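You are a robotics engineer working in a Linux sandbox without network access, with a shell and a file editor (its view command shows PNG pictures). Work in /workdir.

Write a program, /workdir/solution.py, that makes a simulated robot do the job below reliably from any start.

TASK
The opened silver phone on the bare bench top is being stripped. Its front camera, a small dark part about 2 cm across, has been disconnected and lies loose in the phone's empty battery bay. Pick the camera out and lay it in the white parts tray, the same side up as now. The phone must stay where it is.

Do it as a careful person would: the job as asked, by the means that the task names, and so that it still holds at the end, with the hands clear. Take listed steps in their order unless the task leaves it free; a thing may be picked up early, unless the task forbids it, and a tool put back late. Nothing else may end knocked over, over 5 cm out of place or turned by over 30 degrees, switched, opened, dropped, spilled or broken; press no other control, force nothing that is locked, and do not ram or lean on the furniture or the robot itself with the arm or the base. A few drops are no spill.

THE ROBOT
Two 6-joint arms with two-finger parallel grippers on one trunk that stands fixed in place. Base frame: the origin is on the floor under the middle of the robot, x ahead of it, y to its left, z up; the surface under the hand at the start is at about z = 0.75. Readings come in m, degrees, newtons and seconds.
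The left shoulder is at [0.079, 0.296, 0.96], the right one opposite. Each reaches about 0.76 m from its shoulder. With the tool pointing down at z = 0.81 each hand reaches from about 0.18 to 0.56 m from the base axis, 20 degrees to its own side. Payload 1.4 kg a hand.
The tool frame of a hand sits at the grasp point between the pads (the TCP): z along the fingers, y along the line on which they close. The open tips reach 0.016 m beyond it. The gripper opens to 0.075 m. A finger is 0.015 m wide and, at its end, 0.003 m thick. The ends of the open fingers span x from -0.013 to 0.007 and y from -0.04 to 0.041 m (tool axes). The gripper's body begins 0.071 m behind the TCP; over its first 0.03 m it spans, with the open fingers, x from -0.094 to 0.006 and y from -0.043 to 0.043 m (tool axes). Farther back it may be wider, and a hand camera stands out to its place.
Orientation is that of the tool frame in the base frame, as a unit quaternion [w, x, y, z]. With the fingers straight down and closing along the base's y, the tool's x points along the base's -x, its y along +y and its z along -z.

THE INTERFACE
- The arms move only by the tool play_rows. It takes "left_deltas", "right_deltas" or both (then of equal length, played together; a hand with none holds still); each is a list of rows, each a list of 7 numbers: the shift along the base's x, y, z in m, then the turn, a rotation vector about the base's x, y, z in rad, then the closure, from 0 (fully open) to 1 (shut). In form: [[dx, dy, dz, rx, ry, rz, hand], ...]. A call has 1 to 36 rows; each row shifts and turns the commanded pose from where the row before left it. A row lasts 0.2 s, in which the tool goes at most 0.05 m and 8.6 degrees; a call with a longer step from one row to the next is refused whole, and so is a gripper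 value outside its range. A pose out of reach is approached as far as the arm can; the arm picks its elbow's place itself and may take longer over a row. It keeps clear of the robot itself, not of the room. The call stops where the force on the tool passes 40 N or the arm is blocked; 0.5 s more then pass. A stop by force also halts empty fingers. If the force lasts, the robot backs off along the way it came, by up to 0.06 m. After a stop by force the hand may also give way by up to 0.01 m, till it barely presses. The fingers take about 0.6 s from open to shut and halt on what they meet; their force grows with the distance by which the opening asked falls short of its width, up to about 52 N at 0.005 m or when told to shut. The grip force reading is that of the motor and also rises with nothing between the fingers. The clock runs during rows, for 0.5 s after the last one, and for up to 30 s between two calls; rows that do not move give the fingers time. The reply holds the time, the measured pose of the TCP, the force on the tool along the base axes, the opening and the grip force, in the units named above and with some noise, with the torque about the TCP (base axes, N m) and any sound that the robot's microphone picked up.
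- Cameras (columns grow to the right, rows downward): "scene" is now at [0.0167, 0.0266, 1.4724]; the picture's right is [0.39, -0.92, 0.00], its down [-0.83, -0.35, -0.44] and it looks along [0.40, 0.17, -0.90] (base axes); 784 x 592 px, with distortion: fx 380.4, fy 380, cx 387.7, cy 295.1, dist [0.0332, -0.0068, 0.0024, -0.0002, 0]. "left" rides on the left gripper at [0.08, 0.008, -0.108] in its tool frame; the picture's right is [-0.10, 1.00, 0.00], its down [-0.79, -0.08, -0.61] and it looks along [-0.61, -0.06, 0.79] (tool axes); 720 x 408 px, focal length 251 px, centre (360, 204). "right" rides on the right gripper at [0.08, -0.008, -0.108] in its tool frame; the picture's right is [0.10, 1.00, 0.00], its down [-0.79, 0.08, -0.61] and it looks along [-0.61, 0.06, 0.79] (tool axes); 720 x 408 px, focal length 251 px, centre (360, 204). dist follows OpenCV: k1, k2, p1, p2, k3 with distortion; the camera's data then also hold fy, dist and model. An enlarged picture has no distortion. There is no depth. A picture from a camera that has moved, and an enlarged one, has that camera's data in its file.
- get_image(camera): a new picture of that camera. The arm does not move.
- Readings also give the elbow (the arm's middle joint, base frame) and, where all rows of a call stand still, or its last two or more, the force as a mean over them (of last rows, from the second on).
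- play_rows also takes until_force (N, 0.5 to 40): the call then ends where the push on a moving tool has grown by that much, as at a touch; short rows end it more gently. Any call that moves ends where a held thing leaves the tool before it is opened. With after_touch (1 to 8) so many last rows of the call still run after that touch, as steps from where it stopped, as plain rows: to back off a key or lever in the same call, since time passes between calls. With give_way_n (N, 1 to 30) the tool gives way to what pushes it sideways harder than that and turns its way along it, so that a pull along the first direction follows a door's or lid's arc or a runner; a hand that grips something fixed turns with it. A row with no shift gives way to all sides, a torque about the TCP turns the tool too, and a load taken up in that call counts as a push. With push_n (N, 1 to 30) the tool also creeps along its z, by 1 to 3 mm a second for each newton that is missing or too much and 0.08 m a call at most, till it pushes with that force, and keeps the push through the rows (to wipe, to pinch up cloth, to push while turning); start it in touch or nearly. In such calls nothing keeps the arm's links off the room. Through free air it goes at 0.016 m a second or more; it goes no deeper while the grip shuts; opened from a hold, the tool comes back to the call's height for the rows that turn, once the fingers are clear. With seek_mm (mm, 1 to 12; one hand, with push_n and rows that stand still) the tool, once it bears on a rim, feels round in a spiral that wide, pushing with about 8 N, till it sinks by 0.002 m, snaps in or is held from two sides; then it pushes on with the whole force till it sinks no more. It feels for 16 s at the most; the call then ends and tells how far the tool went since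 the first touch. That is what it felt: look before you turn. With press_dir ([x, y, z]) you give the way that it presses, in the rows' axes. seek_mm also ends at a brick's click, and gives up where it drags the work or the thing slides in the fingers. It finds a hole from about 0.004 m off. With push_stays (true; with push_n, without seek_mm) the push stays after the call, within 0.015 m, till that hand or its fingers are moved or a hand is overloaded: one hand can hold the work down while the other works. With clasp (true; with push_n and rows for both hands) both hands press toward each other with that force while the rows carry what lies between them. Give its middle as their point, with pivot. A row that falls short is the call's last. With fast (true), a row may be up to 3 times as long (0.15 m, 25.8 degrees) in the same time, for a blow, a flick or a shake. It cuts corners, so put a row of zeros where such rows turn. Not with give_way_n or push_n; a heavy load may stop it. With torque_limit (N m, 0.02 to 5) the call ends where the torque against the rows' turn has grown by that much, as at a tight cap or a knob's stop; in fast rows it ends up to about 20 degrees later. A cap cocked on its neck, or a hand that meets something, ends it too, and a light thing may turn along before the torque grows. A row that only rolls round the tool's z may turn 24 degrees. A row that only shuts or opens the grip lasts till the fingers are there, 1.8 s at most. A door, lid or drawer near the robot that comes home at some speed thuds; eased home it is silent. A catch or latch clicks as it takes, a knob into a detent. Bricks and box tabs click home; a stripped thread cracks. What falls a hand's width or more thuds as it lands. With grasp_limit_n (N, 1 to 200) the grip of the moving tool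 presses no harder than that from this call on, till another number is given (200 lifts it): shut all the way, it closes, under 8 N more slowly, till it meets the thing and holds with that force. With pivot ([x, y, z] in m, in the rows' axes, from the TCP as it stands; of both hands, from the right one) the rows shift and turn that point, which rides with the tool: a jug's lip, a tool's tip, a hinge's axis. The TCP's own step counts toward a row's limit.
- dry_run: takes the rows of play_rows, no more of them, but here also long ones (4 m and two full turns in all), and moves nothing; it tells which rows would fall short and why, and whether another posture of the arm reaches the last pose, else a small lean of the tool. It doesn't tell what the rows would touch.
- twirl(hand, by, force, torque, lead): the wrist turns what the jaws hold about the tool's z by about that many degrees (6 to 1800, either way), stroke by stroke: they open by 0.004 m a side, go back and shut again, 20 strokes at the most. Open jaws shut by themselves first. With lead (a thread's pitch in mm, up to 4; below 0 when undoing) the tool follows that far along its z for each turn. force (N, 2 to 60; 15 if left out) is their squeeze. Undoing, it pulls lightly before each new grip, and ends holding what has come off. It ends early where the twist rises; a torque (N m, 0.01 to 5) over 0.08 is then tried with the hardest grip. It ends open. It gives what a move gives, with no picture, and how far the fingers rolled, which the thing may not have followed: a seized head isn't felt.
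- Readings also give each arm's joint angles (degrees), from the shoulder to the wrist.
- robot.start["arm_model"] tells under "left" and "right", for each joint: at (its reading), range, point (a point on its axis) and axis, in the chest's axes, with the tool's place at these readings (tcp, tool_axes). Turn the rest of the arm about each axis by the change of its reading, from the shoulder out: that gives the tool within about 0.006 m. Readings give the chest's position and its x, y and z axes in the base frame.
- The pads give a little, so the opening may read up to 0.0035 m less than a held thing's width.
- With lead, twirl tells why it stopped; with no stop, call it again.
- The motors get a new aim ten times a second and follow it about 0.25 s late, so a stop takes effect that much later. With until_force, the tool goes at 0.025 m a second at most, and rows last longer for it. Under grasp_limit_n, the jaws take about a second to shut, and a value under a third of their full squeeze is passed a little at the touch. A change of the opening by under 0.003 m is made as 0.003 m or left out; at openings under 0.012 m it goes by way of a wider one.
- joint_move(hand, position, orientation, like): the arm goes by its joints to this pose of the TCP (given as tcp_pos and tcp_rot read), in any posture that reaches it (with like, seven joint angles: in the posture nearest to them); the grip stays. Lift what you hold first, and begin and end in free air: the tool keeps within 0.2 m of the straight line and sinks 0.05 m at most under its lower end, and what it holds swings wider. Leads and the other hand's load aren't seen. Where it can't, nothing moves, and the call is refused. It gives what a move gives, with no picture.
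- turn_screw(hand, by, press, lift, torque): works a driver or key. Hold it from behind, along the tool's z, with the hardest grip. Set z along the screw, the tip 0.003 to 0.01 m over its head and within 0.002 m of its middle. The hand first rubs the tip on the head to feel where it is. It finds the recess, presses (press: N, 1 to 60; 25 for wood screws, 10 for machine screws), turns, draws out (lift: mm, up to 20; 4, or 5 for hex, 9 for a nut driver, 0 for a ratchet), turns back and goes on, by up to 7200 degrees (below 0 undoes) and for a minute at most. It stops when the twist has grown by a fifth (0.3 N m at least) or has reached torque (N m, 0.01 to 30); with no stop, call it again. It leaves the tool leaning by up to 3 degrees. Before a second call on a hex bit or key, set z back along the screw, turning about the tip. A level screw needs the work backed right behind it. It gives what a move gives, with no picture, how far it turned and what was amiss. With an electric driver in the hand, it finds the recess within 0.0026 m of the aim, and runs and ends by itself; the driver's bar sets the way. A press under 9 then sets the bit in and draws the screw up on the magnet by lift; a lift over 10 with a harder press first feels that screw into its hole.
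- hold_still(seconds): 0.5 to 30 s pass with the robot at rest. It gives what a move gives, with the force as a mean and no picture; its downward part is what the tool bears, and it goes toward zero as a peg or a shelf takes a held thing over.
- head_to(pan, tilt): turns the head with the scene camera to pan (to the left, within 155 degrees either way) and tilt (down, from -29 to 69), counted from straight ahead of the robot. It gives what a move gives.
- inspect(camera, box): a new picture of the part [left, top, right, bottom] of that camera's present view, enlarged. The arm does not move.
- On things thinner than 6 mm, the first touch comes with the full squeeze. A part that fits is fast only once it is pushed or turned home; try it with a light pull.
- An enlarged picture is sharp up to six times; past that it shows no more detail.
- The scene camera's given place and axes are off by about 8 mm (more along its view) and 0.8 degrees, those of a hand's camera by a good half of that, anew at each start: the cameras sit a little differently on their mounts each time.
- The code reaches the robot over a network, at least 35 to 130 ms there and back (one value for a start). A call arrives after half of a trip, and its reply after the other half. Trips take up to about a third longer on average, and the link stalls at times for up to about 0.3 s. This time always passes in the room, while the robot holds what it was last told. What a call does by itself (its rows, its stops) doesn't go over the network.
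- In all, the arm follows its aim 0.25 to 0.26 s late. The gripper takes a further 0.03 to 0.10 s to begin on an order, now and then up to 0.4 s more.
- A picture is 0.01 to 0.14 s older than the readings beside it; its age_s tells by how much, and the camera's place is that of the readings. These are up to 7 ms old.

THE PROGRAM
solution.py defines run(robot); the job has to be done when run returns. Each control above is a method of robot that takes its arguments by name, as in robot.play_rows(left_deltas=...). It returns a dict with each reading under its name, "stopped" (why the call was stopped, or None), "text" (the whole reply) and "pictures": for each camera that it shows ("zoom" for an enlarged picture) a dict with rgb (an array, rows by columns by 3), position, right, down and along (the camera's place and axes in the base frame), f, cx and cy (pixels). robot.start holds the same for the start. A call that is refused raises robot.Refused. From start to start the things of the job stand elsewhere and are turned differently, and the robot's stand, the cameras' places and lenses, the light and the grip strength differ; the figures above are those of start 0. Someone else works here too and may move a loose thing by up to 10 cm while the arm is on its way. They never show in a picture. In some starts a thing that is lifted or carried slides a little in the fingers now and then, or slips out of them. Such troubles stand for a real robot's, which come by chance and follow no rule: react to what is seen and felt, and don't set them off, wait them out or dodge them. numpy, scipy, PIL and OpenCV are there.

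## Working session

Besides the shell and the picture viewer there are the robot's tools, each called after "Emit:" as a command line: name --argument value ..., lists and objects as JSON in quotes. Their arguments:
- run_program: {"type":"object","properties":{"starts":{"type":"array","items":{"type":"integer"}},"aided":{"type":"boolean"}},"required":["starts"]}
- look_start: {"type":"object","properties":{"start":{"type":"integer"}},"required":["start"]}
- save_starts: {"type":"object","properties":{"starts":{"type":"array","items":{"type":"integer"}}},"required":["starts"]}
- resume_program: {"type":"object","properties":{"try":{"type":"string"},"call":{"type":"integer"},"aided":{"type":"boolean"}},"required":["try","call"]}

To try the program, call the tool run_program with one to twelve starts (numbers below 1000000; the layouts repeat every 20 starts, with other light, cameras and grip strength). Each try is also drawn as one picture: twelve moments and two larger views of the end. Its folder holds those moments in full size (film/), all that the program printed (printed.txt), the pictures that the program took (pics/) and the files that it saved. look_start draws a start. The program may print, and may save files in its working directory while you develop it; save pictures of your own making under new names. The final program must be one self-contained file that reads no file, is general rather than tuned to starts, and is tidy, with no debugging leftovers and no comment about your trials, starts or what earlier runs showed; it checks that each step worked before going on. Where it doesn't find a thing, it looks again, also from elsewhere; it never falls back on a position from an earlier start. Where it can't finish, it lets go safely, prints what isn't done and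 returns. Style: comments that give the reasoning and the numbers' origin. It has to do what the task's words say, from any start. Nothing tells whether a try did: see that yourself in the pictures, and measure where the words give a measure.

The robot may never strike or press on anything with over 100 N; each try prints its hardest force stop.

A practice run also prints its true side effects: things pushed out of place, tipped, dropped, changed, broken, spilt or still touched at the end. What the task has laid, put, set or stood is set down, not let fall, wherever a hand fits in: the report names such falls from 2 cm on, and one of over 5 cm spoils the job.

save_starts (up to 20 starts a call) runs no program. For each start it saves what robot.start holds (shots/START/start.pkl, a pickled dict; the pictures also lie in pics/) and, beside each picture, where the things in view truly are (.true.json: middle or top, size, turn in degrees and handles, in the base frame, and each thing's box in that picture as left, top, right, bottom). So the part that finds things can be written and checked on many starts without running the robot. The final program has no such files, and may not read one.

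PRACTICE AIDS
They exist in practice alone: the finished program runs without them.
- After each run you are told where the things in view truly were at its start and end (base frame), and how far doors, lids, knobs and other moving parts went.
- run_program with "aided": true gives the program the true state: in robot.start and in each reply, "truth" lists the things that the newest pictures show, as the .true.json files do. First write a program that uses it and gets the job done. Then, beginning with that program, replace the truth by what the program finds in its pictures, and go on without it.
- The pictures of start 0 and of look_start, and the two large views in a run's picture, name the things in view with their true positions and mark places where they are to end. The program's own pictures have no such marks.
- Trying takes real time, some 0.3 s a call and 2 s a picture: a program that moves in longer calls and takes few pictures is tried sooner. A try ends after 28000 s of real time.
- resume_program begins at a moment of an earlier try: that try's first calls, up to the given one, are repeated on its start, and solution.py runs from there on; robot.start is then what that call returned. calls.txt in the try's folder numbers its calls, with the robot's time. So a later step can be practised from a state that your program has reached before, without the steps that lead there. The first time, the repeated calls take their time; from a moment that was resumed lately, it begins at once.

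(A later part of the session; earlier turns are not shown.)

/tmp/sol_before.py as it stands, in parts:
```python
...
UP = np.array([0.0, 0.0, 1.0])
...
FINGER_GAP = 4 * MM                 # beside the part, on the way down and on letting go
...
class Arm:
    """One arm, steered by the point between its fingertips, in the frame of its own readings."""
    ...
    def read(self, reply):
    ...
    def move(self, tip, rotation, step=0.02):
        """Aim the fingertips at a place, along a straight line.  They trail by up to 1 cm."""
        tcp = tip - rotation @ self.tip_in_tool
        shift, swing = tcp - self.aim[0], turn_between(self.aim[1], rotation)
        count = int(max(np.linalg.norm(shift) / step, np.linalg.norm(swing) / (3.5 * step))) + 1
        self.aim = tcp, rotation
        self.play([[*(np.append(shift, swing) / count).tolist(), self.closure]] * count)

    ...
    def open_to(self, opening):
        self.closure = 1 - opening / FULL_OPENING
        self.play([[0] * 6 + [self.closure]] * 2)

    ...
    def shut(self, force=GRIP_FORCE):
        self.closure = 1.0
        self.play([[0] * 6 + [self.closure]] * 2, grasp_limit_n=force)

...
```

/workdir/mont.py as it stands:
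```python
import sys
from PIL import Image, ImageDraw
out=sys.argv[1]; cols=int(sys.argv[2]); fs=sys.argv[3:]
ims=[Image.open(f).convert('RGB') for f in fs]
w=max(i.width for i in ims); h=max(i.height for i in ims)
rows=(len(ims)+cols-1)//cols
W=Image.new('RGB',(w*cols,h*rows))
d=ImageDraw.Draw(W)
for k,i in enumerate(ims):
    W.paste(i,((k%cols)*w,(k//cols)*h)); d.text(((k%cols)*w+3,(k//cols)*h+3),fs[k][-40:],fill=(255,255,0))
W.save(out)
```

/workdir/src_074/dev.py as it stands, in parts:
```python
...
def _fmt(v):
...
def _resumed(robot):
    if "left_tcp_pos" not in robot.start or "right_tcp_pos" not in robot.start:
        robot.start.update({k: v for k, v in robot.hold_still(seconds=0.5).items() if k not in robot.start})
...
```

```bash
cd /workdir && cat src/b_arm.py; cat src/dev.py; cat build.sh
```

```text
# ---------------------------------------------------------------- arms

class Setback(Exception):
    """A step did not work.  The job draws back, looks again and begins a new round."""


def attitude(yaw, tilt):
    """Fingers down and closing across the heading yaw; the tilt, in degrees, points them ahead."""
    return turn(yaw * UP) @ turn([0, -np.radians(tilt), 0]) @ np.diag([-1.0, 1.0, -1.0])


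def heading(vector):
    return np.arctan2(vector[1], vector[0])


def direction(yaw):
    return np.array([np.cos(yaw), np.sin(yaw), 0.0])


def wrap(angle):
    return heading(direction(angle))


def fell_short(text):
    """Whether a reply tells of a pose out of reach, unless it was missed by only a few degrees."""
    short = re.search(r"short by (\S+) m and (\S+) degrees", text)
    return "out of reach" in text and not (short and float(short[1]) < 1 * MM and float(short[2]) < 5)


class Linkage:
    """An arm's joints as the robot states them, to plan reach and to know where the links are."""

    def __init__(self, start, hand):
        model = start["arm_model"][hand]
        chest, origin = np.array(start["chest axes"]), np.array(start["chest position"])
        self.real_joints = np.any(model["axis"], axis=1)
        self.joints = np.radians(model["at"])[self.real_joints]
        self.limits = np.radians(model["range"])[self.real_joints]
        self.points = np.array(model["point"])[self.real_joints] @ chest + origin
        self.axes = np.array(model["axis"])[self.real_joints] @ chest
        self.tcp = np.array(model["tcp"]) @ chest + origin
        self.rotation = Rotation.from_matrix((model["tool_axes"] @ chest).T).as_matrix()

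    def pose(self, joints):
        """The TCP, the tool's rotation, and a point and the direction of each joint's axis."""
        rotation, shift, points, axes = np.eye(3), np.zeros(3), [], []
        steps = turn(self.axes * (joints - self.joints)[:, None])
        for point, axis, step in zip(self.points, self.axes, steps):
            points.append(rotation @ point + shift)
            axes.append(rotation @ axis)
            shift, rotation = shift + rotation @ (point - step @ point), rotation @ step
        return rotation @ self.tcp + shift, rotation @ self.rotation, np.array(points), np.array(axes)

    def reaches(self, tcp, rotation):
        """Whether a pose can be taken, 7 degrees clear of the joints' ends (by Newton's method)."""
        limits = self.limits + np.radians([7, -7])
        limits[2, 0] = np.radians(25)       # a straighter elbow is too coarse for fine work
        joints = self.joints
        for _ in range(40):
            at, turned, points, axes = self.pose(joints)
            error = np.append(tcp - at, turn_between(turned, rotation))
            if np.abs(error).max() < 1e-4:
                return True
            jacobian = np.hstack([np.cross(axes, at - points), axes])
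            step = np.linalg.solve(jacobian @ jacobian.T + 1e-6 * np.eye(6), jacobian @ error)
            joints = np.clip(joints + step * min(1, 0.4 / np.abs(step).max()), *limits.T)
        return False


class Arm:
    """One arm, steered by the point between its fingertips, in the frame of its own readings."""

    def __init__(self, robot, hand):
        self.robot, self.hand = robot, hand
        self.linkage = Linkage(robot.start, hand)
        self.tip_in_tool = STATED_TIP
        self.skew = np.eye(3)           # true attitude = skew @ read attitude
        self.offset = np.zeros(3)       # a place in the readings, less that place by the head camera
        self.closure = 0.0
        self.friction = FRICTION        # a running mean, as it changes with the posture
        self.read(robot.start)
        self.aim = self.tcp, self.rotation

    def read(self, reply):
        w, x, y, z = reply[f"{self.hand}_tcp_rot"]
        self.rotation = Rotation.from_quat([x, y, z, w]).as_matrix()
        self.tcp = np.array(reply[f"{self.hand}_tcp_pos"])
        self.joints = np.radians(reply[f"{self.hand}_joint angles"])[self.linkage.real_joints]
        self.opening = reply[f"{self.hand}_opening"]
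        force = reply[f"{self.hand}_wrist_force"]
        self.drag, self.push = np.hypot(*force[:2]), force[2]

    @property
    def tip(self):
        return self.tcp + self.rotation @ self.tip_in_tool

    @property
    def aimed_tip(self):
        return self.aim[0] + self.aim[1] @ self.tip_in_tool

    @property
    def holding(self):
        return self.closure == 1.0 and self.opening > 2 * MM

    def outward(self, place):
        """The heading from the shoulder to a place; the wrist is then in the middle of its range."""
        return heading(place[:2] - self.linkage.points[0, :2])

    def can_work(self, spot, rotation):
        """Whether the fingertips reach a spot and the air above it, with 12 mm to spare."""
        tcp = spot + 0.012 * direction(self.outward(spot)) - rotation @ self.tip_in_tool
        return all(self.linkage.reaches(tcp + rise * UP, rotation) for rise in (HOVER_HEIGHT, -TRAIL))

    def link_points(self):
        """Points along the upper arm and the forearm."""
        shoulder, elbow, wrist = self.linkage.pose(self.joints)[2][1:4]
        return np.linspace([shoulder, elbow + FOREARM_RISE * UP], [elbow, wrist], 8).reshape(-1, 3)

    def play(self, rows, **options):
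        for first in range(0, len(rows), 36):
            reply = self.robot.play_rows(**{f"{self.hand}_deltas": rows[first:first + 36]}, **options)
            self.read(reply)
            if reply["stopped"] or fell_short(reply["text"]):
                self.aim = self.tcp, self.rotation
                raise Setback(f"the {self.hand} arm: {reply['stopped'] or 'out of reach'}")

    def move(self, tip, rotation, step=0.02):
        """Aim the fingertips at a place, along a straight line.  They trail by up to 1 cm."""
        tcp = tip - rotation @ self.tip_in_tool
        shift, swing = tcp - self.aim[0], turn_between(self.aim[1], rotation)
        count = int(max(np.linalg.norm(shift) / step, np.linalg.norm(swing) / (3.5 * step))) + 1
        self.aim = tcp, rotation
        self.play([[*(np.append(shift, swing) / count).tolist(), self.closure]] * count)

    def draw_in(self):
        """Back toward the shoulder, through room that the arm itself has just filled."""
        shoulder = np.append(self.linkage.points[0, :2], PARK[2])
        self.move(shoulder + DRAWN_IN * direction(self.outward(self.tip)), attitude(0, 0))

    def hover(self, place):
        self.move(place.spot + CARRY_HEIGHT * UP, attitude(place.yaw, place.tilt))

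    def creep(self, xy, rise):
        """One small step up or down that also takes out half of the sideways error from xy."""
        lead = (self.aimed_tip - self.tip)[:2] + 0.5 * (xy - self.tip[:2])
        lead /= max(np.linalg.norm(lead) / MOST_LEAD, 1)
        self.move(np.append(self.tip[:2] + lead, self.aimed_tip[2] + rise), self.aim[1])

    def ease_off(self):
        """Take back the aim's lead, so that the tips neither press nor drag."""
        self.move(np.append(self.tip[:2], max(self.tip[2], self.aimed_tip[2])), self.aim[1], step=SLOW)

    def rise(self, height):
        """Straight up, creeping while the tips are between the phone's or the tray's walls."""
        start = self.tip
        self.ease_off()
        while self.tip[2] < start[2] + min(height, 0.01):
            self.creep(start[:2], 2 * CREEP if self.tip[2] < start[2] + 1 * MM else CREEP)
        if height > 0.01:
            self.move(self.aimed_tip + (start[2] + height - self.tip[2]) * UP, self.aim[1], step=SLOW)

    def lower(self, spot, height):
        """Sink toward a spot till the tips are this high over it (False) or touch something (True).

        The joints' friction alone reads as up to 3 N and can hold the tips for four steps, so a touch
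        needs both signs: the tips stay put (three steps are enough at the expected height), and the
        force is 2 N over that of free sinking.  Of that, 1 N is kept afterwards: with less the tips
        can float up, and with more they slide when the fingers move.
        """
        lowest, stalled = self.tip[2], 0
        while self.tip[2] > spot[2] + height:
            self.creep(spot[:2], -CREEP)
            stalled += 1
            if self.tip[2] < lowest - (0.8 + 0.2 * stalled) * MM:       # pressed, they yield 0.2 mm a step
                lowest, stalled = self.tip[2], 0
                self.friction = max(0.7 * self.friction + 0.3 * self.push, FRICTION)
            stuck = stalled >= (3 if self.tip[2] < spot[2] + 1 * MM else 5)
            if stuck and self.push > self.friction + 2 or self.push > FIRM_PUSH:
                self.move(self.aimed_tip + (self.push - self.friction - 1) / STIFFNESS * UP, self.aim[1])
                return True
        return False

    def touch_down(self, spot):
        if not self.lower(spot, -0.025):
            raise Setback("the fingertips found no surface")

    def drag_down(self, ahead):
        """Sink on a slant, so that what touches the bench first is left behind, till the push is firm."""
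        for _ in range(45):
            self.move(self.aimed_tip + CREEP * (1.5 * ahead - UP), self.aim[1])
            if self.push > PIVOT_PUSH or self.drag > MOST_DRAG:
                return self.ease_off()
        raise Setback("the fingertips found no surface")

    def open_to(self, opening):
        self.closure = 1 - opening / FULL_OPENING
        self.play([[0] * 6 + [self.closure]] * 2)

    def let_go(self):
        self.open_to(self.opening + 2 * FINGER_GAP)

    def shut(self, force=GRIP_FORCE):
        self.closure = 1.0
        self.play([[0] * 6 + [self.closure]] * 2, grasp_limit_n=force)

    def grip_and_lift(self, grip):
        """The opening tells whether the part is held; a leaning one may be caught by its flex."""
        before = self.opening
        self.shut()
        if not (grip.least_width < self.opening < grip.width + 2.5 * MM or abs(self.opening - FLEX_WIDTH) < 1 * MM):
            # A finger that stood on the phone takes it back as far as it dragged it.
            self.open_to(max(before, self.opening + 2 * FINGER_GAP))
            raise Setback("the fingers did not close on the part")
        self.rise(CARRY_HEIGHT)
        if not self.holding:
            raise Setback("the part slipped out of the fingers")

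    def look(self, zoom):
        """The hand camera's picture around the fingertips."""
        return enlarge(self.robot, self.hand, HAND_PICTURE, TIP_PIXEL, zoom)


# ======== DEV LOGGING (not part of the final program)
import builtins as _bi, traceback as _tb, functools as _ft, time as _time, pickle as _pk
_LOG = open("dev.txt", "w") if __name__ != "offline" else None
def _fmt(v):
    if isinstance(v, Found): return "Found(%s %.0f %.2f)" % (_fmt(v.xy), np.degrees(v.yaw), v.score)
    if isinstance(v, Box): return "Box(%s %.0f)" % (_fmt(v.xy), np.degrees(v.yaw))
    if isinstance(v, Grasp): return "Grasp(%s %.0f %.0f g%.0f)" % (v.arm.hand, np.degrees(v.yaw), v.tilt, np.degrees(v.grip.turn))
    if isinstance(v, Part): return "Part(%s %.0f %s)" % (_fmt(v.xy), np.degrees(v.yaw), 0 if v.lens_up else 2)
    if isinstance(v, Release): return "Release(%s %.0f %.0f)" % (_fmt(v.spot), np.degrees(v.yaw), v.tilt)
    if isinstance(v, np.ndarray) and v.size <= 3: return str(np.round(v * 1e3, 1).tolist())
    if isinstance(v, np.ndarray) and v.shape == (3, 3): return "R" + str(np.round(np.degrees(turn_between(np.eye(3), v)), 1).tolist())
    if isinstance(v, tuple): return "(" + ", ".join(_fmt(x) for x in v) + ")"
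    if isinstance(v, float): return "%.4f" % v
    if isinstance(v, np.ndarray): return "arr%s" % (v.shape,)
    return str(v)[:60]
def _say(*a):
    _bi.print(*a, file=_LOG, flush=True)
def _wrap(owner, name, after):
    f = owner[name] if isinstance(owner, dict) else getattr(owner, name)
    @_ft.wraps(f)
    def g(*a, **k):
        try:
            r = f(*a, **k)
        except Exception as e:
            _say("!!", name, repr(e)); raise
        after(name, a, k, r)
        return r
    if isinstance(owner, dict): owner[name] = g
    else: setattr(owner, name, g)
for _n in ("find_phone", "find_part", "find_tray", "find_fingertips", "locate_camera", "choose_grasp", "bench_release", "find_bay", "turning_place"):
    _wrap(globals(), _n, lambda n, a, k, r: _say("  ", n, _fmt(r)))
_wrap(globals(), "choose_grasp", lambda n, a, k, r: _say("   choose_grasp room %.1f floor %.0f" % (room_for_fingers(a[1], r.grip) * 1e3, ground(a[1])[0] * 1e3), "cube" if a[1].part.lens_up else "edge"))
_wrap(globals(), "fit_part", lambda n, a, k, r: _say("  ", n, 0 if a[1] else 2, _fmt(r)))
def _moved(n, a, k, r):
    arm = a[0]
    _say("   move", arm.hand[0], "tip", _fmt(arm.tip), "lead", _fmt(arm.tip - a[1]), "open %.1f" % (arm.opening * 1e3), "Fz", arm._r[arm.hand + "_wrist_force"][2], "Fxy %.1f" % arm.drag, "t", arm._r["time"])
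_wrap(Arm, "move", _moved)
_wrap(Arm, "read", lambda n, a, k, r: setattr(a[0], "_r", a[1]))
for _n in ("shut", "open_to", "touch_down", "rise"):
    _wrap(Arm, _n, lambda n, a, k, r: _say(n, "tip", _fmt(a[0].tip), "open %.1f" % (a[0].opening * 1e3), "grip", a[0]._r[a[0].hand + "_grip_force"]))
_wrap(Job, "sight_part", lambda n, a, k, r: _say(n, "tip-spot", _fmt((a[1].arm.tip - r[0]) @ turn(a[1].yaw * UP)), "yaw %.0f" % np.degrees(r[1]), "offset", _fmt(a[1].arm.offset)))
for _n in [n for n in dir(Job) if not n.startswith("_") and n not in ("sight_part", "head_view", "head_zoom", "survey", "other", "see_tray")]:
    _wrap(Job, _n, lambda n, a, k, r: _say("==", n, _fmt(r)))
class _Spy:
    def __init__(self, robot): self._robot, self.start, self.Refused, self.n = robot, robot.start, robot.Refused, 0
    def __getattr__(self, name):
        def call(**k):
            r = getattr(self._robot, name)(**k); self.n += 1
            if r.get("stopped"): _say("STOPPED", r["stopped"])
            if name in ("inspect", "get_image"):
                _say("  #%d" % self.n, name, k.get("camera"), " ".join("%s %s %.0f t%s" % (t["name"][-6:], _fmt(np.array(t["centre"])), t["yaw"], t.get("tilt")) for t in r.get("truth", []) if t["name"] in ("front camera", "parts tray") or (t["name"] == "opened phone" and t["centre"][2] < 0.77)))
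            return r
        return call
_run = run
def _resumed(robot):
    if "left_tcp_pos" not in robot.start or "right_tcp_pos" not in robot.start:
        robot.start.update({k: v for k, v in robot.hold_still(seconds=0.5).items() if k not in robot.start})
def run(robot):
    _resumed(robot)
    t = _time.process_time()
    try: _run(_Spy(robot))
    except Exception as e: _say(_tb.format_exc()); _bi.print('CRASH', repr(e)[:150])
    finally: _say("cpu %.0f" % (_time.process_time() - t))
#!/bin/bash
cd /workdir
if [ "$1" = final ]; then cat src/a_vision.py src/b_arm.py src/c_job.py > solution.py; else cat src/a_vision.py src/b_arm.py src/c_job.py src/dev.py $1 > solution.py; fi
python3 -m py_compile solution.py
```

```bash
cd /workdir && sed -n 1,175p src/a_vision.py
```

```text
"""Lift the loose front camera out of the opened phone and lay it in the white parts tray.

The head camera finds phone, tray and part to about 2 cm.  The arm's readings are off by up to
1 cm and 6 degrees, and the part's cube is only 9 mm wide, so the last approach is steered by
the hand camera, which shows the part and the fingertips together; the height comes from a light
touch.  The job is a loop of look, pick, carry and set down.  It ends when a look with both hands
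drawn back shows the part lens up in the tray, so a lost part or a moved tray is one more round.
A part that has fallen on its lens is first turned over on the bare bench.

Lengths are in m, forces in N and angles in rad; tilts, and what a comment marks so, are in degrees.
"""
import re
from collections import namedtuple
from contextlib import suppress
from itertools import islice, product

import cv2
import numpy as np
from scipy.spatial import KDTree
from scipy.spatial.transform import Rotation

MM = 0.001
UP = np.array([0.0, 0.0, 1.0])

# The things, measured in enlarged pictures.  Heights count from the bench top.
BENCH_Z = 0.75                      # given; a touch finds the exact height
PHONE_SIZE = (0.138, 0.067)
BAY_SIZE = (0.087, 0.039)
BAY_AT = (-4.5 * MM, 9.5 * MM)      # from the phone's middle, toward its top and its left
BAY_FLOOR = 1 * MM
BOARD_TOP = 5 * MM                  # the boards and modules around the bay
PHONE_DETAIL = 2.8 * MM             # mean height of the chips and screws that pictures are matched by
TRAY_SIZE = (0.140, 0.110)
TRAY_FLOOR = 3 * MM
TRAY_RIM = 14 * MM
TRAY_WALL = 3 * MM                  # its thickness

# The part in mm, lens up: a cube with the lens, on a black flex that bears the connector and has
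# a wing with a boss.  The origin is under the lens, x points away from the connector, y to the left.
FLEX = [(3.0, 5.8), (4.5, 4.8), (5.0, 0.0), (4.8, -3.2), (1.6, -5.0), (0.0, -6.6), (-0.5, -9.9),
        (-3.0, -11.3), (-7.9, -11.3), (-10.1, -9.9), (-9.0, -6.9), (-9.4, -4.8), (-10.9, -4.5),
        (-11.8, -1.8), (-11.8, 3.2), (-10.0, 5.8), (-4.8, 5.0)]
CUBE_SIZE = (8.4, 9.4)
CUBE_HEIGHT = 4.0
LENS_RADIUS = 2.6
CONNECTOR_AT = (-8.3, 0.4)
CONNECTOR_SIZE = (4.0, 8.6)
BOSS_AT = (-3.0, -7.9)

# Marks for a match, by whether the lens is up.  They lie between what the part itself scores in the
# head camera's picture (from 0.73 and 0.45 on) and what the phone's own fittings do (up to 0.56 and 0.34).
LEAST_SCORE = {True: 0.64, False: 0.38}
PART_WINDOW = 0.036                 # holds the part in any turn about its lens

# The hand, from the robot's description.
FULL_OPENING = 0.075
FINGER_WIDTH = 15 * MM
TIP_THICKNESS = 3 * MM
STATED_TIP = np.array([7, 0, 16]) * MM      # tool frame: the fingers' corner that the hand camera faces
TIP_SIGHT = np.array([-0.073, 0.0, 0.124])  # from the hand camera to that corner
TIP_PIXEL = (360, 155)                      # where it shows
HAND_PICTURE = (720, 408)
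ARM_RADIUS = 0.04                           # half a link's width
FOREARM_RISE = 0.06                         # it begins this far over the elbow's axis

# A grip: the fingers' heading and the tips' place (mm) on the part, the least and the most that the
# pads then stand apart, and a handicap.  The fingers reach ahead of their tips, so only heading 0
# takes the cube's two free sides.  A part that sits askew reads up to 2.5 mm wider.
Grip = namedtuple("Grip", "turn middle least_width width handicap")
EDGE_WIDTH = 14.5 * MM              # the least for a grip on the flex's edges; the cube's diagonal is less
FLEX_WIDTH = 16.3 * MM              # what such a grip reads when it is square
WING_AHEAD = -np.pi / 2
GRIP_FORCE = 12                     # a quarter of the full squeeze; the part weighs about a gram
FINGER_GAP = 4 * MM                 # beside the part, on the way down and on letting go
# The cube grip's tips, in mm from the lens.  One of them then stands on the wing: inside its edges,
# by which it could flick the part away, and short of the boss, on which it could jam.
CUBE_AIM = (-0.8, 0.7)
GRIP_PLAY = (1.8 * MM, 2 * MM)      # the most error, ahead and sideways, that keeps it so
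TOUCH_SLIDE = 1.2 * MM              # the soft joints let the tips slide about this far ahead at a touch

# Tilts of the fingers.  From 6 degrees on, the same corner is lowest whatever the readings' error.
# More tilt gives more reach; at about 50 degrees the hand camera would meet the bench.
GRIP_TILTS = range(6, 31, 3)
RELEASE_TILTS = range(6, 40, 3)
TIPPING = 27                        # most that a held part is tipped up; its end then hangs 5 mm low

# Moving.
CARRY_HEIGHT = 0.035                # clears the tray's rim despite the readings' error, and no more
SHADOWLESS_HEIGHT = 0.15            # the fingers' own shadows no longer join them in the picture
HOVER_HEIGHT = 0.04                 # clears the phone while only the head camera has placed it
LOW_HEIGHT = 0.022                  # from here on down, the tips creep
TRAY_MARGIN = 0.035                 # from the walls: the part reaches 14 mm, and places err by 2 cm
TRAIL = 7 * MM                      # how far the soft joints stay behind their aim
MOST_LEAD = 15 * MM                 # sideways; tips that trail more are stuck, and would drag what holds them
SLOW = 8 * MM                       # a row's length near things; in free air it is 20 mm
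CREEP = 2 * MM                      # one step near a surface
STIFFNESS = 0.45 / MM               # push per lead of the aim, from the force readings at a touch
FRICTION = 1.5                      # the push that is usually read while the hand sinks freely
FIRM_PUSH = 8                       # surely a touch: over twice the most that friction reads as
PARK = np.array([0.26, 0.31, 0.93])     # the left hand's rest, short of the bench and out of the view
DRAWN_IN = 0.16                     # from the shoulder; the wrist, 8 cm farther out, then stays short of the bench

# Turning the part over; see Job.turn_over.
STEEP_TILT = 42
BACK_TILT = -28                     # at -40 degrees the gripper's body would meet the bench
LOOSE_GRIP = 2
PIVOT_PUSH = 10                     # a loosely held part swings round at 5 to 7 N
MOST_DRAG = 14                      # once it has, the tips themselves rub on the bench and can jam
RUN_UP = 0.05                       # the slanting way down to the turning place
# Circles (how far ahead, radius) that must be bare bench: for the fingers, then for the gripper's
# body, which hangs low 0.13 m ahead of the tips when they lean back.
TURNING_ROOM = np.array([(-0.03, 0.03), (0, 0.04), (0.05, 0.045), (0.11, 0.055), (0.16, 0.055)])

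# Looking.
WORK_AREA = np.array([0.45, 0.0]), np.array([0.25, 0.42])   # middle and half size of the hands' reach
HEAD_ANGLES = ((0, 58), (-20, 62), (20, 66))                # degrees; each shows that area
ROUNDS = 16                         # one does the job, one checks it; each fall can cost four more

Found = namedtuple("Found", "xy yaw score")
Box = namedtuple("Box", "xy yaw size")
Part = namedtuple("Part", "xy yaw lens_up")


# ---------------------------------------------------------------- geometry

def turn(vector):
    return Rotation.from_rotvec(vector).as_matrix()


def turn_between(start, end):
    return Rotation.from_matrix(end @ start.T).as_rotvec()


def flat_turn(yaw):
    return turn(yaw * UP)[:2, :2]


def rectangle(size, middle=(0.0, 0.0)):
    return np.array([(1, 1), (1, -1), (-1, -1), (-1, 1)]) * np.array(size) / 2 + middle


def circle(radius, middle=(0.0, 0.0)):
    angles = np.linspace(0, 2 * np.pi, 24, endpoint=False)
    return radius * np.column_stack([np.cos(angles), np.sin(angles)]) + middle


def margin_inside(xy, box):
    """How far a point lies inside a box; negative outside."""
    local = flat_turn(box.yaw).T @ (xy - box.xy)
    return float(np.min(np.array(box.size) / 2 - np.abs(local)))


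# ---------------------------------------------------------------- pictures

class View:
    """A picture with its camera."""

    def __init__(self, picture):
        self.picture = picture
        self.rgb = np.ascontiguousarray(picture["rgb"])
        self.size = np.array(self.rgb.shape[1::-1])
        self.position = np.array(picture["position"], float)
        self.axes = np.array([picture[name] for name in ("right", "down", "along")], float)
        self.focal = np.array([picture["f"], picture.get("fy") or picture["f"]])
        self.middle = np.array([picture["cx"], picture["cy"]])
        self.dist = picture.get("dist")

    def turned(self, rotation, pivot):
        """The same picture, its camera turned about a point."""
        view = View(self.picture)
        view.position = pivot + rotation @ (self.position - pivot)
        view.axes = self.axes @ rotation.T
        return view

    def project(self, points):
```

```bash
cd /workdir && python3 mont.py /tmp/m146.png 2 runs/075_start146/pics/{017,024,039,053,065,088}_zoom.png && python3 -c "
from PIL import Image; print(Image.open('/tmp/m146.png').size)"
```

```text
(1440, 1224)
```

View /tmp/m146.png

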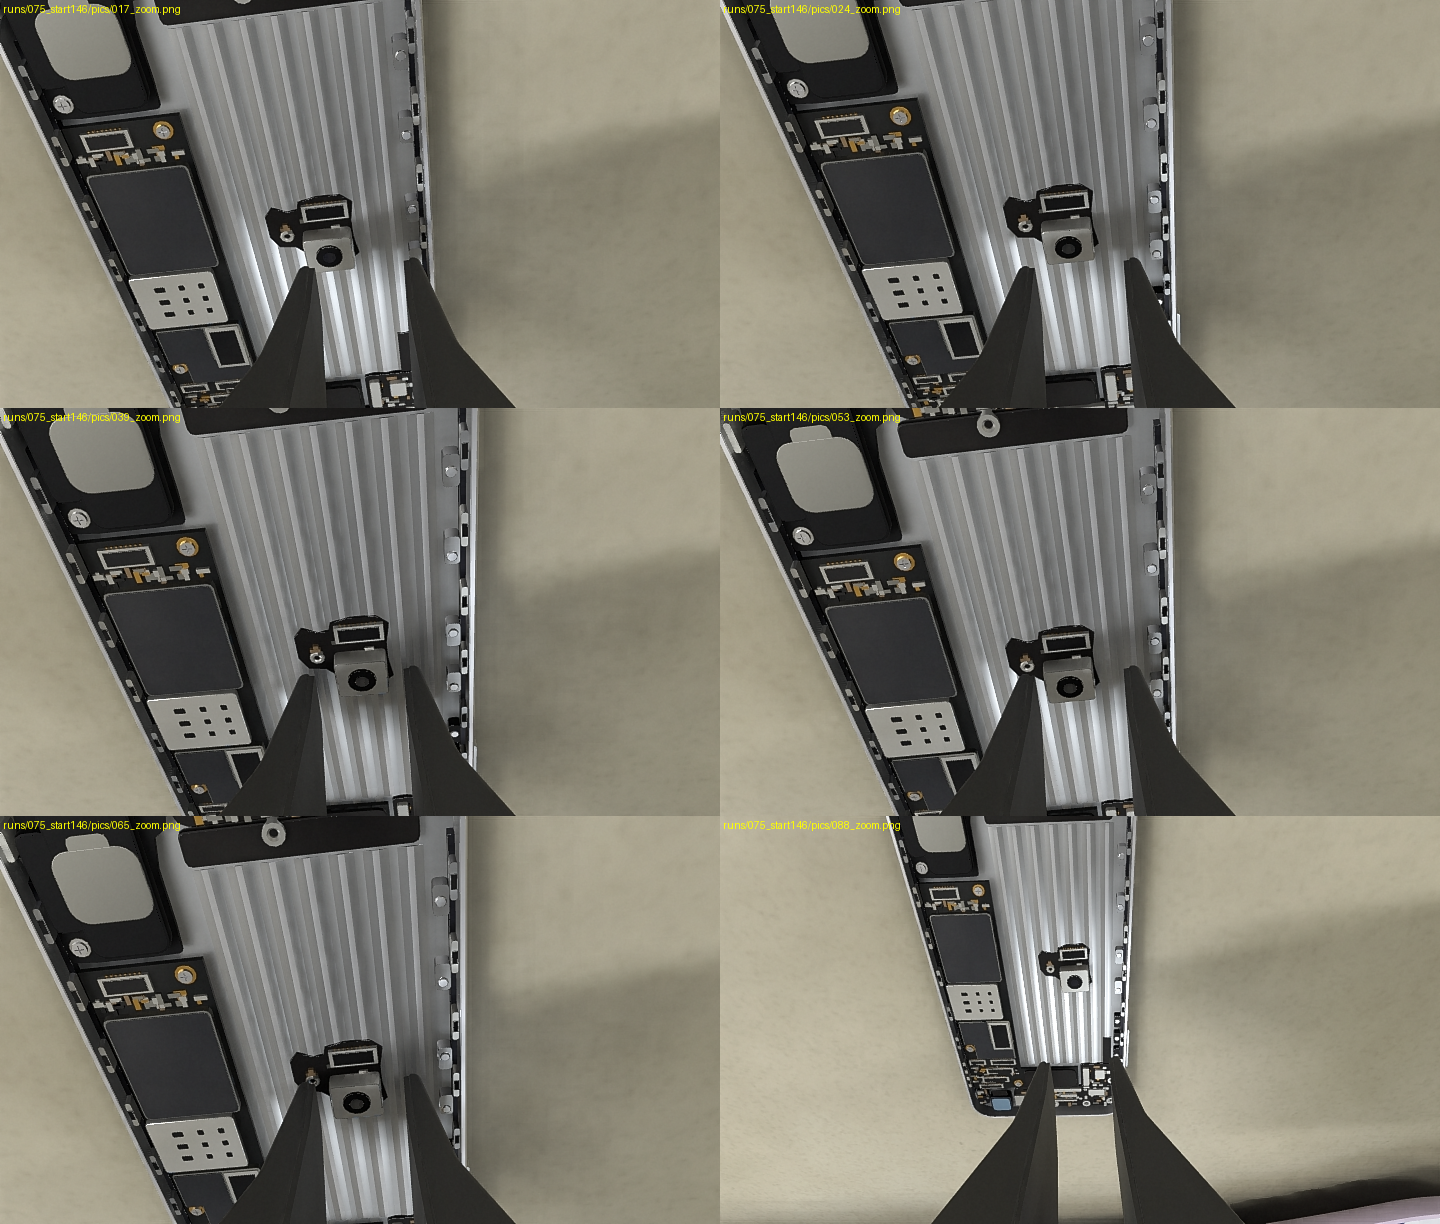

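```bash
cd /workdir && ./build.sh && cat brief.sh && ls src && cat runs/075_start146/pics/065_zoom.json | head -c 600
```

```text
#!/bin/bash
# brief.sh RUNDIR : the main events of a try
grep -E "^(!!|STOPPED|== (approach|turn_over|set_down|carry|advance)|shut|   find_part|   choose_grasp|   bench_release|cpu)|get_image scene|^sight_part" runs/$1/dev.txt | grep -v "^!! \(move\|rise\|advance\)" | sed -E 's/ phone \[[^]]*\] -?[0-9]+ t[0-9]+//; s/ s tray.*//; s/offset.*//; s/get_image scene//' | awk '/^sight_part/{ if ($0 ~ /, -?[01]\.[0-9]\] yaw/) print; next} {print}' | cut -c1-${2:-130}
a_vision.py
b_arm.py
c_job.py
dev.py
exp1.py
exp10.py
exp11.py
exp12.py
exp13.py
exp14.py
exp15.py
exp16.py
exp17.py
exp18.py
exp19.py
exp2.py
exp3.py
exp4.py
exp5.py
exp6.py
exp7.py
exp8.py
exp9.py
{"position": [0.3754, 0.0535, 0.8604], "right": [0.0713, 0.9974, -0.0091], "down": [0.6286, -0.0378, 0.7768], "along": [0.7745, -0.0612, -0.6296], "f": 753.8, "cx": 360.0, "cy": 351.0, "age_s": 0.075}
```

Emit:
run_program --starts '[146]' --aided true

```text
start 146: the program ran to its end; ended at 84 s after 80 calls; force stops 0; side effects: none; picture: runs/076_start146/film.png
truly, at the start (base frame, m): front camera middle [0.476, 0.049, 0.753], turned -90.0 degrees; white parts tray top [0.447, -0.21, 0.753], turned -165.0 degrees; opened phone middle [0.48, 0.04, 0.753], turned -90.0 degrees; fan dial middle [0.566, 0.481, 0.951], turned to 0.0 degrees (shut 0.0, open 120.0); table fan middle [0.601, 0.474, 0.935], turned -90.0 degrees; parts tray middle [0.447, -0.21, 0.757], turned -165.0 degrees; tilting fan head middle [0.597, 0.439, 1.157], turned to -0.0 degrees (shut 0.0, open 30.0); fan rotor middle [0.597, 0.409, 1.156], turned to -0.2 degrees (shut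 0.0, open 360.0); speaker module middle [0.43, 0.02, 0.753], turned -90.0 degrees; warming plate switch middle [0.595, 0.725, 0.782], turned to -12.0 degrees (shut -12.0, open 12.0); mobile phone middle [0.67, 0.642, 0.754], turned -88.0 degrees; logic board middle [0.49, 0.032, 0.753], turned -90.0 degrees; warming plate dial middle [0.588, 0.78, 0.78], turned to 0.0 degrees (shut 0.0, open 120.0); rear camera middle [0.541, 0.02, 0.753], turned -90.0 degrees
truly, at the end (base frame, m): front camera middle [0.445, -0.194, 0.756], turned -144.0 degrees; white parts tray top [0.449, -0.213, 0.753], turned -165.0 degrees; opened phone middle [0.48, 0.04, 0.753], turned -90.0 degrees; parts tray middle [0.449, -0.213, 0.757], turned -165.0 degrees; speaker module middle [0.43, 0.02, 0.753], turned -90.0 degrees; table fan middle [0.601, 0.474, 0.935], turned -90.0 degrees; logic board middle [0.49, 0.032, 0.753], turned -90.0 degrees; fan rotor middle [0.597, 0.409, 1.156], turned to -0.2 degrees (shut 0.0, open 360.0); tilting fan head middle [0.597, 0.439, 1.157], turned to -0.0 degrees (shut 0.0, open 30.0); rear camera middle [0.541, 0.02, 0.753], turned -90.0 degrees
truly, parts that move: fan dial turns from 0 (shut) to 120 (open) degrees: 0 at the start, 0 to 0 on the way, 0 at the end; tilting fan head turns from 0 (shut) to 30 (open) degrees: -0 at the start, -0 to -0 on the way, -0 at the end; fan rotor turns from 0 (shut) to 360 (open) degrees: -0.2 at the start, -0.2 to -0.2 on the way, -0.2 at the end; warming plate switch turns from -12 (shut) to 12 (open) degrees: -12 at the start, -12 to -12 on the way, -12 at the end; warming plate dial turns from 0 (shut) to 120 (open) degrees: 0 at the start, 0 to 0 on the way, 0 at the end; tweezer arm turns from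 0 (shut) to 3 (open) degrees: 3.2 at the start, 3.2 to 3.2 on the way, 3.2 at the end; flat screwdriver swivel turns from 0 (shut) to 360 (open) degrees: 0 at the start, 0 to 0 on the way, 0 at the end; cross screwdriver swivel turns from 0 (shut) to 360 (open) degrees: -1.6 at the start, -1.6 to -1.6 on the way, -1.6 at the end
The front camera lies in the parts tray, lens up.
```

```bash
cd /workdir && cat src/exp19.py; echo ------; cat src/exp18.py; echo -----; sed -n 1,200p runs/076_start146/dev.txt | cut -c1-150 | sed -n 8,75p
```

```text
_carry, _hover, _state = Job.carry, Arm.hover, dict(n=0)
def _bad_hover(self, place):
    if _state["n"] == 1:
        _state["n"] = 2
        raise Setback("test: the way back fails")
    return _hover(self, place)
def _bad_carry(self, grasp, scene):
    release = _carry(self, grasp, scene)
    if _state["n"] == 0:
        _state["n"] = 1
        arm = grasp.arm
        arm.move((arm.aimed_tip + self.origin.spot + CARRY_HEIGHT * UP) / 2, arm.aim[1])
        raise Setback("test: carry fails")
    return release
Job.carry, Arm.hover = _bad_carry, _bad_hover
------

def run(robot):
    _resumed(robot)
    print(robot.start["left_joint angles"], robot.start["left_tcp_pos"], robot.start["left_tcp_rot"], robot.start.get("text", "")[:500])
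    r = robot.dry_run(left_deltas=[[0, 0, 0.008, 0, 0, 0, 1]] * 6)
    print(r["text"][:900])
-----
  #6 inspect scene camera [476.0, 49.0, 753.0] -90 t0  phone [480.0, 40.0, 753.0] -90 t0 s tray [447.0, -210.0, 757.0] -165 t0
   find_phone Box([486.0, 38.0] 0)
   fit_part 0 Found([483.5, 50.0] 2 0.86)
   find_part Part([483.5, 50.0] 2 0)
   find_bay Box([481.5, 47.5] 0)
   choose_grasp Grasp(left 2 12 g0)
   choose_grasp room 4.1 floor 1 cube
open_to tip [256.8, 310.5, 930.0] open 75.2 grip 0.2
   move l tip [375.2, 34.5, 902.2] lead [0.0, 0.3, 2.2] open 75.2 Fz -1.8 Fxy 9.4 t 15.9
  #9 inspect left camera [476.0, 49.0, 753.0] -90 t0  phone [480.0, 40.0, 753.0] -90 t0 s tray [447.0, -210.0, 757.0] -165 t0
   find_fingertips [5.2, 1.7, 14.8]
== measure_fingertips None
open_to tip [377.1, 35.9, 903.8] open 16.8 grip 0.0
   move l tip [481.5, 50.9, 797.0] lead [-2.7, -1.5, 4.6] open 16.8 Fz 0.5 Fxy 12.4 t 19.6
  #12 inspect left camera [476.0, 49.0, 753.0] -90 t0  phone [480.0, 40.0, 753.0] -90 t0 s tray [447.0, -210.0, 757.0] -165 t0
   locate_camera (R[2.0, 1.1, -1.5], [388.2, 57.6, 900.3])
   fit_part 0 Found([480.7, 46.7] 0 0.86)
sight_part tip-spot [1.8, 3.4, 41.8] yaw 0 offset [-2.8, -3.1, 4.2]
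   move l tip [477.0, 49.7, 770.7] lead [-2.9, 2.3, -6.4] open 16.8 Fz -1.7 Fxy 6.8 t 20.9
  #14 inspect left camera [476.0, 49.0, 753.0] -90 t0  phone [480.0, 40.0, 753.0] -90 t0 s tray [447.0, -210.0, 757.0] -165 t0
   locate_camera (R[2.6, 1.2, -1.2], [384.5, 58.9, 872.5])
   fit_part 0 Found([479.9, 45.4] 0 0.80)
sight_part tip-spot [-2.0, 3.6, 14.4] yaw 0 offset [-3.7, -4.5, 5.3]
== approach (Grasp(left 0 12 g0), [479.1, 46.1, 756.3])
   move l tip [477.5, 48.7, 770.1] lead [-2.9, 3.0, -5.0] open 16.8 Fz -0.2 Fxy 1.0 t 22.2
   move l tip [477.8, 48.0, 769.9] lead [-2.7, 3.6, -3.2] open 16.8 Fz -0.5 Fxy 2.9 t 23.0
   move l tip [478.2, 47.4, 770.5] lead [-2.4, 4.0, -0.6] open 16.8 Fz -0.3 Fxy 4.5 t 23.8
   move l tip [479.5, 46.2, 770.3] lead [-0.9, 3.4, 1.2] open 16.8 Fz 0.1 Fxy 3.7 t 24.6
   move l tip [481.2, 45.0, 770.2] lead [1.6, 2.3, 3.0] open 16.8 Fz 1.3 Fxy 0.5 t 25.4
   move l tip [480.4, 44.6, 767.7] lead [2.5, 1.4, 2.5] open 16.8 Fz 0.6 Fxy 8.4 t 26.2
   move l tip [478.7, 45.8, 764.1] lead [2.1, 1.8, 0.9] open 16.8 Fz 0.0 Fxy 2.2 t 27.0
  #22 inspect left camera [476.0, 49.0, 753.0] -90 t0  phone [480.0, 40.0, 753.0] -90 t0 s tray [447.0, -210.0, 757.0] -165 t0
   locate_camera (R[2.6, 1.3, -1.0], [385.4, 57.3, 865.1])
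   fit_part 0 Found([478.5, 43.4] 0 0.77)
sight_part tip-spot [0.9, 1.6, 8.2] yaw 0 offset [-5.0, -6.4, 4.9]
   move l tip [476.8, 45.6, 761.0] lead [1.3, 2.4, -0.2] open 16.8 Fz -0.3 Fxy 3.7 t 28.4
   move l tip [476.9, 44.7, 760.9] lead [1.5, 2.2, 1.7] open 16.8 Fz 0.1 Fxy 6.4 t 29.1
   move l tip [477.6, 43.7, 760.6] lead [2.4, 1.5, 3.4] open 16.8 Fz 1.3 Fxy 0.7 t 29.9
   move l tip [477.2, 43.7, 758.9] lead [2.6, 1.3, 3.7] open 16.8 Fz 0.5 Fxy 1.2 t 30.7
   move l tip [477.4, 43.6, 757.5] lead [3.0, 1.0, 4.3] open 16.8 Fz 0.6 Fxy 1.1 t 31.5
   move l tip [477.2, 43.5, 756.7] lead [3.3, 0.6, 5.5] open 16.8 Fz 1.8 Fxy 2.6 t 32.2
   move l tip [477.3, 43.5, 756.4] lead [3.7, 0.3, 7.2] open 16.8 Fz 2.3 Fxy 4.8 t 33.0
   move l tip [477.3, 43.7, 756.1] lead [4.1, 0.2, 8.9] open 16.8 Fz 4.8 Fxy 5.4 t 33.8
   move l tip [477.3, 43.5, 756.0] lead [4.5, -0.3, 10.8] open 16.8 Fz 5.1 Fxy 7.4 t 34.6
   move l tip [477.3, 43.6, 755.8] lead [4.9, -0.5, 12.6] open 16.8 Fz 5.4 Fxy 6.9 t 35.4
   move l tip [477.2, 43.5, 755.6] lead [5.1, -0.9, 14.4] open 16.8 Fz 5.9 Fxy 5.1 t 36.1
   move l tip [477.2, 43.5, 756.3] lead [5.1, -0.9, 9.8] open 16.8 Fz 3.9 Fxy 4.9 t 36.9
touch_down tip [477.2, 43.5, 756.3] open 16.8 grip 0.0
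  #35 inspect left camera [476.0, 49.0, 753.0] -90 t0  phone [480.0, 40.0, 753.0] -90 t0 s tray [447.0, -210.0, 757.0] -165 t0
   fit_part 0 Found([477.6, 43.1] 0 0.75)
sight_part tip-spot [0.4, -0.3, 0.0] yaw 0 offset [-5.0, -6.4, 4.9]
== straddle None
shut tip [477.2, 43.3, 756.6] open 9.6 grip 15.9
   move l tip [477.7, 43.9, 759.8] lead [0.5, 0.6, 3.2] open 9.6 Fz 0.7 Fxy 5.2 t 39.8
   move l tip [477.9, 43.6, 760.8] lead [0.9, 0.6, 2.2] open 9.6 Fz 0.3 Fxy 5.3 t 40.6
   move l tip [477.7, 44.1, 761.2] lead [1.1, 1.2, 0.6] open 9.6 Fz -0.1 Fxy 4.3 t 41.4
   move l tip [477.2, 43.8, 761.4] lead [0.8, 1.4, -1.2] open 9.6 Fz 0.3 Fxy 1.8 t 42.2
   move l tip [475.3, 44.3, 761.9] lead [-1.1, 2.1, -2.7] open 9.6 Fz -2.1 Fxy 4.2 t 43.0
   move l tip [476.1, 44.2, 764.1] lead [-1.2, 2.5, -2.5] open 9.6 Fz -1.2 Fxy 4.6 t 43.7
   move l tip [477.4, 43.1, 767.3] lead [-0.4, 1.8, -1.3] open 9.6 Fz -0.4 Fxy 0.3 t 44.5
   move l tip [473.9, 45.3, 780.8] lead [-4.0, 4.1, -12.1] open 9.6 Fz -3.2 Fxy 2.9 t 45.9
rise tip [473.9, 45.3, 780.8] open 9.6 grip 15.6
== pick Grasp(left 0 12 g0)
   move l tip [442.5, -202.2, 798.0] lead [1.7, 2.3, 4.7] open 9.6 Fz 0.1 Fxy 13.1 t 49.6
  #46 get_image scene camera [445.0, -190.0, 784.0] -143 t24  phone [480.0, 40.0, 753.0] -90 t0 s tray [447.0, -210.0, 757.0] -165 t0
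   find_tray Box([454.0, -216.0] -75)
== carry Release([440.8, -204.5, 758.3] -52 39)
   move l tip [442.5, -202.6, 798.6] lead [1.7, 2.0, 5.3] open 9.6 Fz 0.3 Fxy 9.3 t 51.1
```

```bash
cd /workdir && cat > src/exp20.py <<'EOF'

def run(robot):
    _resumed(robot)
    arm = Arm(robot, "left")
    def show(tag, r=None):
        r = robot.inspect(camera="left", box=[240, 87, 480, 223])
        arm.read(r)
        print(tag, np.round(arm.tcp * 1e3, 1), "open %.1f" % (arm.opening * 1e3), r["left_wrist_force"], r["left_grip_force"],
              " ".join("%s %s %.0f" % (t["name"][-6:], _fmt(np.array(t["centre"])), t["yaw"]) for t in r.get("truth", []) if t["name"] == "front camera" or (t["name"] == "opened phone" and t["centre"][2] < 0.77)))
    show("start")
    before = arm.opening
    arm.shut()
    show("shut")
    arm.open_to(max(before, arm.opening + 2 * FINGER_GAP))
    show("open")
    arm.move(arm.tip + 0.003 * UP, arm.rotation)
    show("up")
EOF
./build.sh src/exp20.py
```

```text
(no output)
```

Emit:
resume_program --try "075_start146" --call 56 --aided true

```text
start 146: the program crashed; ended at 52 s after 1 calls; force stops 0; side effects: front camera is still touched; picture: runs/077_start146/film.png
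truly, at the start (base frame, m): front camera middle [0.476, 0.049, 0.753], turned -90.0 degrees; white parts tray top [0.447, -0.21, 0.753], turned -165.0 degrees; opened phone middle [0.48, 0.04, 0.753], turned -90.0 degrees; fan dial middle [0.566, 0.481, 0.951], turned to 0.0 degrees (shut 0.0, open 120.0); table fan middle [0.601, 0.474, 0.935], turned -90.0 degrees; parts tray middle [0.447, -0.21, 0.757], turned -165.0 degrees; tilting fan head middle [0.597, 0.439, 1.157], turned to -0.0 degrees (shut 0.0, open 30.0); fan rotor middle [0.597, 0.409, 1.156], turned to -0.2 degrees (shut 0.0, open 360.0); speaker module middle [0.43, 0.02, 0.753], turned -90.0 degrees; warming plate switch middle [0.595, 0.725, 0.782], turned to -12.0 degrees (shut -12.0, open 12.0); mobile phone middle [0.67, 0.642, 0.754], turned -88.0 degrees; logic board middle [0.49, 0.032, 0.753], turned -90.0 degrees; warming plate dial middle [0.588, 0.78, 0.78], turned to 0.0 degrees (shut 0.0, open 120.0); rear camera middle [0.541, 0.02, 0.753], turned -90.0 degrees
truly, at the end (base frame, m): front camera middle [0.476, 0.049, 0.753], turned -90.0 degrees; white parts tray top [0.447, -0.21, 0.753], turned -165.0 degrees; opened phone middle [0.48, 0.04, 0.753], turned -90.0 degrees; logic board middle [0.49, 0.032, 0.753], turned -90.0 degrees; phone screw middle [0.449, 0.027, 0.753], turned -90.0 degrees; phone screw middle [0.511, 0.012, 0.753], turned -90.0 degrees; phone screw middle [0.442, 0.012, 0.753], turned -90.0 degrees; speaker module middle [0.43, 0.02, 0.753], turned -90.0 degrees; rear camera middle [0.541, 0.02, 0.753], turned -90.0 degrees; parts tray middle [0.447, -0.21, 0.757], turned -165.0 degrees; opened phone middle [0.747, 0.23, 0.8], turned -85.0 degrees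; logic board middle [0.757, 0.222, 0.799], turned -85.0 degrees; mobile phone middle [0.76, 0.224, 0.786], turned -88.0 degrees; opened phone middle [0.759, 0.227, 0.793], turned -82.0 degrees; repair mat middle [0.8, -0.05, 0.786], turned -88.0 degrees; lap desk middle [0.817, -0.022, 0.766], turned -90.0 degrees
truly, parts that move: fan dial turns from 0 (shut) to 120 (open) degrees: 0 at the start, 0 to 0 on the way, 0 at the end; tilting fan head turns from 0 (shut) to 30 (open) degrees: -0 at the start, -0 to -0 on the way, -0 at the end; fan rotor turns from 0 (shut) to 360 (open) degrees: -0.2 at the start, -0.2 to -0.2 on the way, -0.2 at the end; warming plate switch turns from -12 (shut) to 12 (open) degrees: -12 at the start, -12 to -12 on the way, -12 at the end; warming plate dial turns from 0 (shut) to 120 (open) degrees: 0 at the start, 0 to 0 on the way, 0 at the end; tweezer arm turns from 0 (shut) to 3 (open) degrees: 3.2 at the start, 3.2 to 3.2 on the way, 3.2 at the end
Traceback (most recent call last):
  File "solution.py", line 1198, in run
    show("start")
    ~~~~^^^^^^^^^
  File "solution.py", line 1195, in show
    arm.read(r)
    ~~~~~~~~^^^
  File "solution.py", line 1148, in g
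    r = f(*a, **k)
  File "solution.py", line 574, in read
    w, x, y, z = reply[f"{self.hand}_tcp_rot"]
                 ~~~~~^^^^^^^^^^^^^^^^^^^^^^^^
KeyError: 'left_tcp_rot'
```

```bash
cd /workdir && cat > src/exp20.py <<'EOF'

def run(robot):
    _resumed(robot)
    arm = Arm(robot, "left")
    def show(tag, r=None):
        r = robot.inspect(camera="left", box=[240, 87, 480, 223])
        print(tag, np.round(arm.tcp * 1e3, 1), "open %.1f" % (arm.opening * 1e3), arm._r["left_wrist_force"], arm._r["left_grip_force"],
              " ".join("%s %s %.0f" % (t["name"][-6:], _fmt(np.array(t["centre"])), t["yaw"]) for t in r.get("truth", []) if t["name"] == "front camera" or (t["name"] == "opened phone" and t["centre"][2] < 0.77)))
    show("start")
    before = arm.opening
    arm.shut()
    show("shut")
    arm.open_to(max(before, arm.opening + 2 * FINGER_GAP))
    show("open")
    arm.move(arm.tip + 0.003 * UP, arm.rotation)
    show("up")
EOF
./build.sh src/exp20.py
```

```text
(no output)
```

Emit:
resume_program --try "075_start146" --call 56 --aided true

```text
start 146: the program ran to its end; ended at 56 s after 7 calls; force stops 0; side effects: front camera is still touched; picture: runs/078_start146/film.png
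truly, at the start (base frame, m): front camera middle [0.476, 0.049, 0.753], turned -90.0 degrees; white parts tray top [0.447, -0.21, 0.753], turned -165.0 degrees; opened phone middle [0.48, 0.04, 0.753], turned -90.0 degrees; fan dial middle [0.566, 0.481, 0.951], turned to 0.0 degrees (shut 0.0, open 120.0); table fan middle [0.601, 0.474, 0.935], turned -90.0 degrees; parts tray middle [0.447, -0.21, 0.757], turned -165.0 degrees; tilting fan head middle [0.597, 0.439, 1.157], turned to -0.0 degrees (shut 0.0, open 30.0); fan rotor middle [0.597, 0.409, 1.156], turned to -0.2 degrees (shut 0.0, open 360.0); speaker module middle [0.43, 0.02, 0.753], turned -90.0 degrees; warming plate switch middle [0.595, 0.725, 0.782], turned to -12.0 degrees (shut -12.0, open 12.0); mobile phone middle [0.67, 0.642, 0.754], turned -88.0 degrees; logic board middle [0.49, 0.032, 0.753], turned -90.0 degrees; warming plate dial middle [0.588, 0.78, 0.78], turned to 0.0 degrees (shut 0.0, open 120.0); rear camera middle [0.541, 0.02, 0.753], turned -90.0 degrees
truly, at the end (base frame, m): front camera middle [0.475, 0.049, 0.753], turned -90.0 degrees; white parts tray top [0.447, -0.21, 0.753], turned -165.0 degrees; opened phone middle [0.48, 0.04, 0.753], turned -90.0 degrees; logic board middle [0.49, 0.032, 0.753], turned -90.0 degrees; phone screw middle [0.449, 0.027, 0.753], turned -90.0 degrees; phone screw middle [0.511, 0.012, 0.753], turned -90.0 degrees; phone screw middle [0.442, 0.012, 0.753], turned -90.0 degrees; speaker module middle [0.43, 0.02, 0.753], turned -90.0 degrees; phone screw middle [0.418, 0.029, 0.753], turned -90.0 degrees; parts tray middle [0.447, -0.21, 0.757], turned -165.0 degrees; speaker module middle [0.699, 0.206, 0.8], turned -85.0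 degrees; opened phone middle [0.747, 0.23, 0.8], turned -85.0 degrees; logic board middle [0.757, 0.222, 0.799], turned -85.0 degrees; mobile phone middle [0.76, 0.224, 0.786], turned -88.0 degrees; opened phone middle [0.759, 0.227, 0.793], turned -82.0 degrees; repair mat middle [0.8, -0.05, 0.786], turned -88.0 degrees
truly, parts that move: fan dial turns from 0 (shut) to 120 (open) degrees: 0 at the start, 0 to 0 on the way, 0 at the end; tilting fan head turns from 0 (shut) to 30 (open) degrees: -0 at the start, -0 to -0 on the way, -0 at the end; fan rotor turns from 0 (shut) to 360 (open) degrees: -0.2 at the start, -0.2 to -0.2 on the way, -0.2 at the end; warming plate switch turns from -12 (shut) to 12 (open) degrees: -12 at the start, -12 to -12 on the way, -12 at the end; warming plate dial turns from 0 (shut) to 120 (open) degrees: 0 at the start, 0 to 0 on the way, 0 at the end
start [477.6  43.9 772.8] open 16.8 [3.8, -2.9, 0.0] 0.1 camera [476.0, 49.0, 753.0] -90  phone [480.0, 40.0, 753.0] -90
shut [478.   43.1 773.3] open 10.4 [4.2, -2.5, 1.5] 22.9 camera [475.0, 49.0, 754.0] -90  phone [480.0, 40.0, 753.0] -90
open [477.8  43.  773.2] open 18.4 [3.9, -2.7, 0.6] 0.1 camera [475.0, 49.0, 753.0] -90  phone [480.0, 40.0, 753.0] -90
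up [477.   43.3 773. ] open 18.4 [3.2, -2.4, -0.9] 0.1 camera [475.0, 49.0, 753.0] -90  phone [480.0, 40.0, 753.0] -90
```

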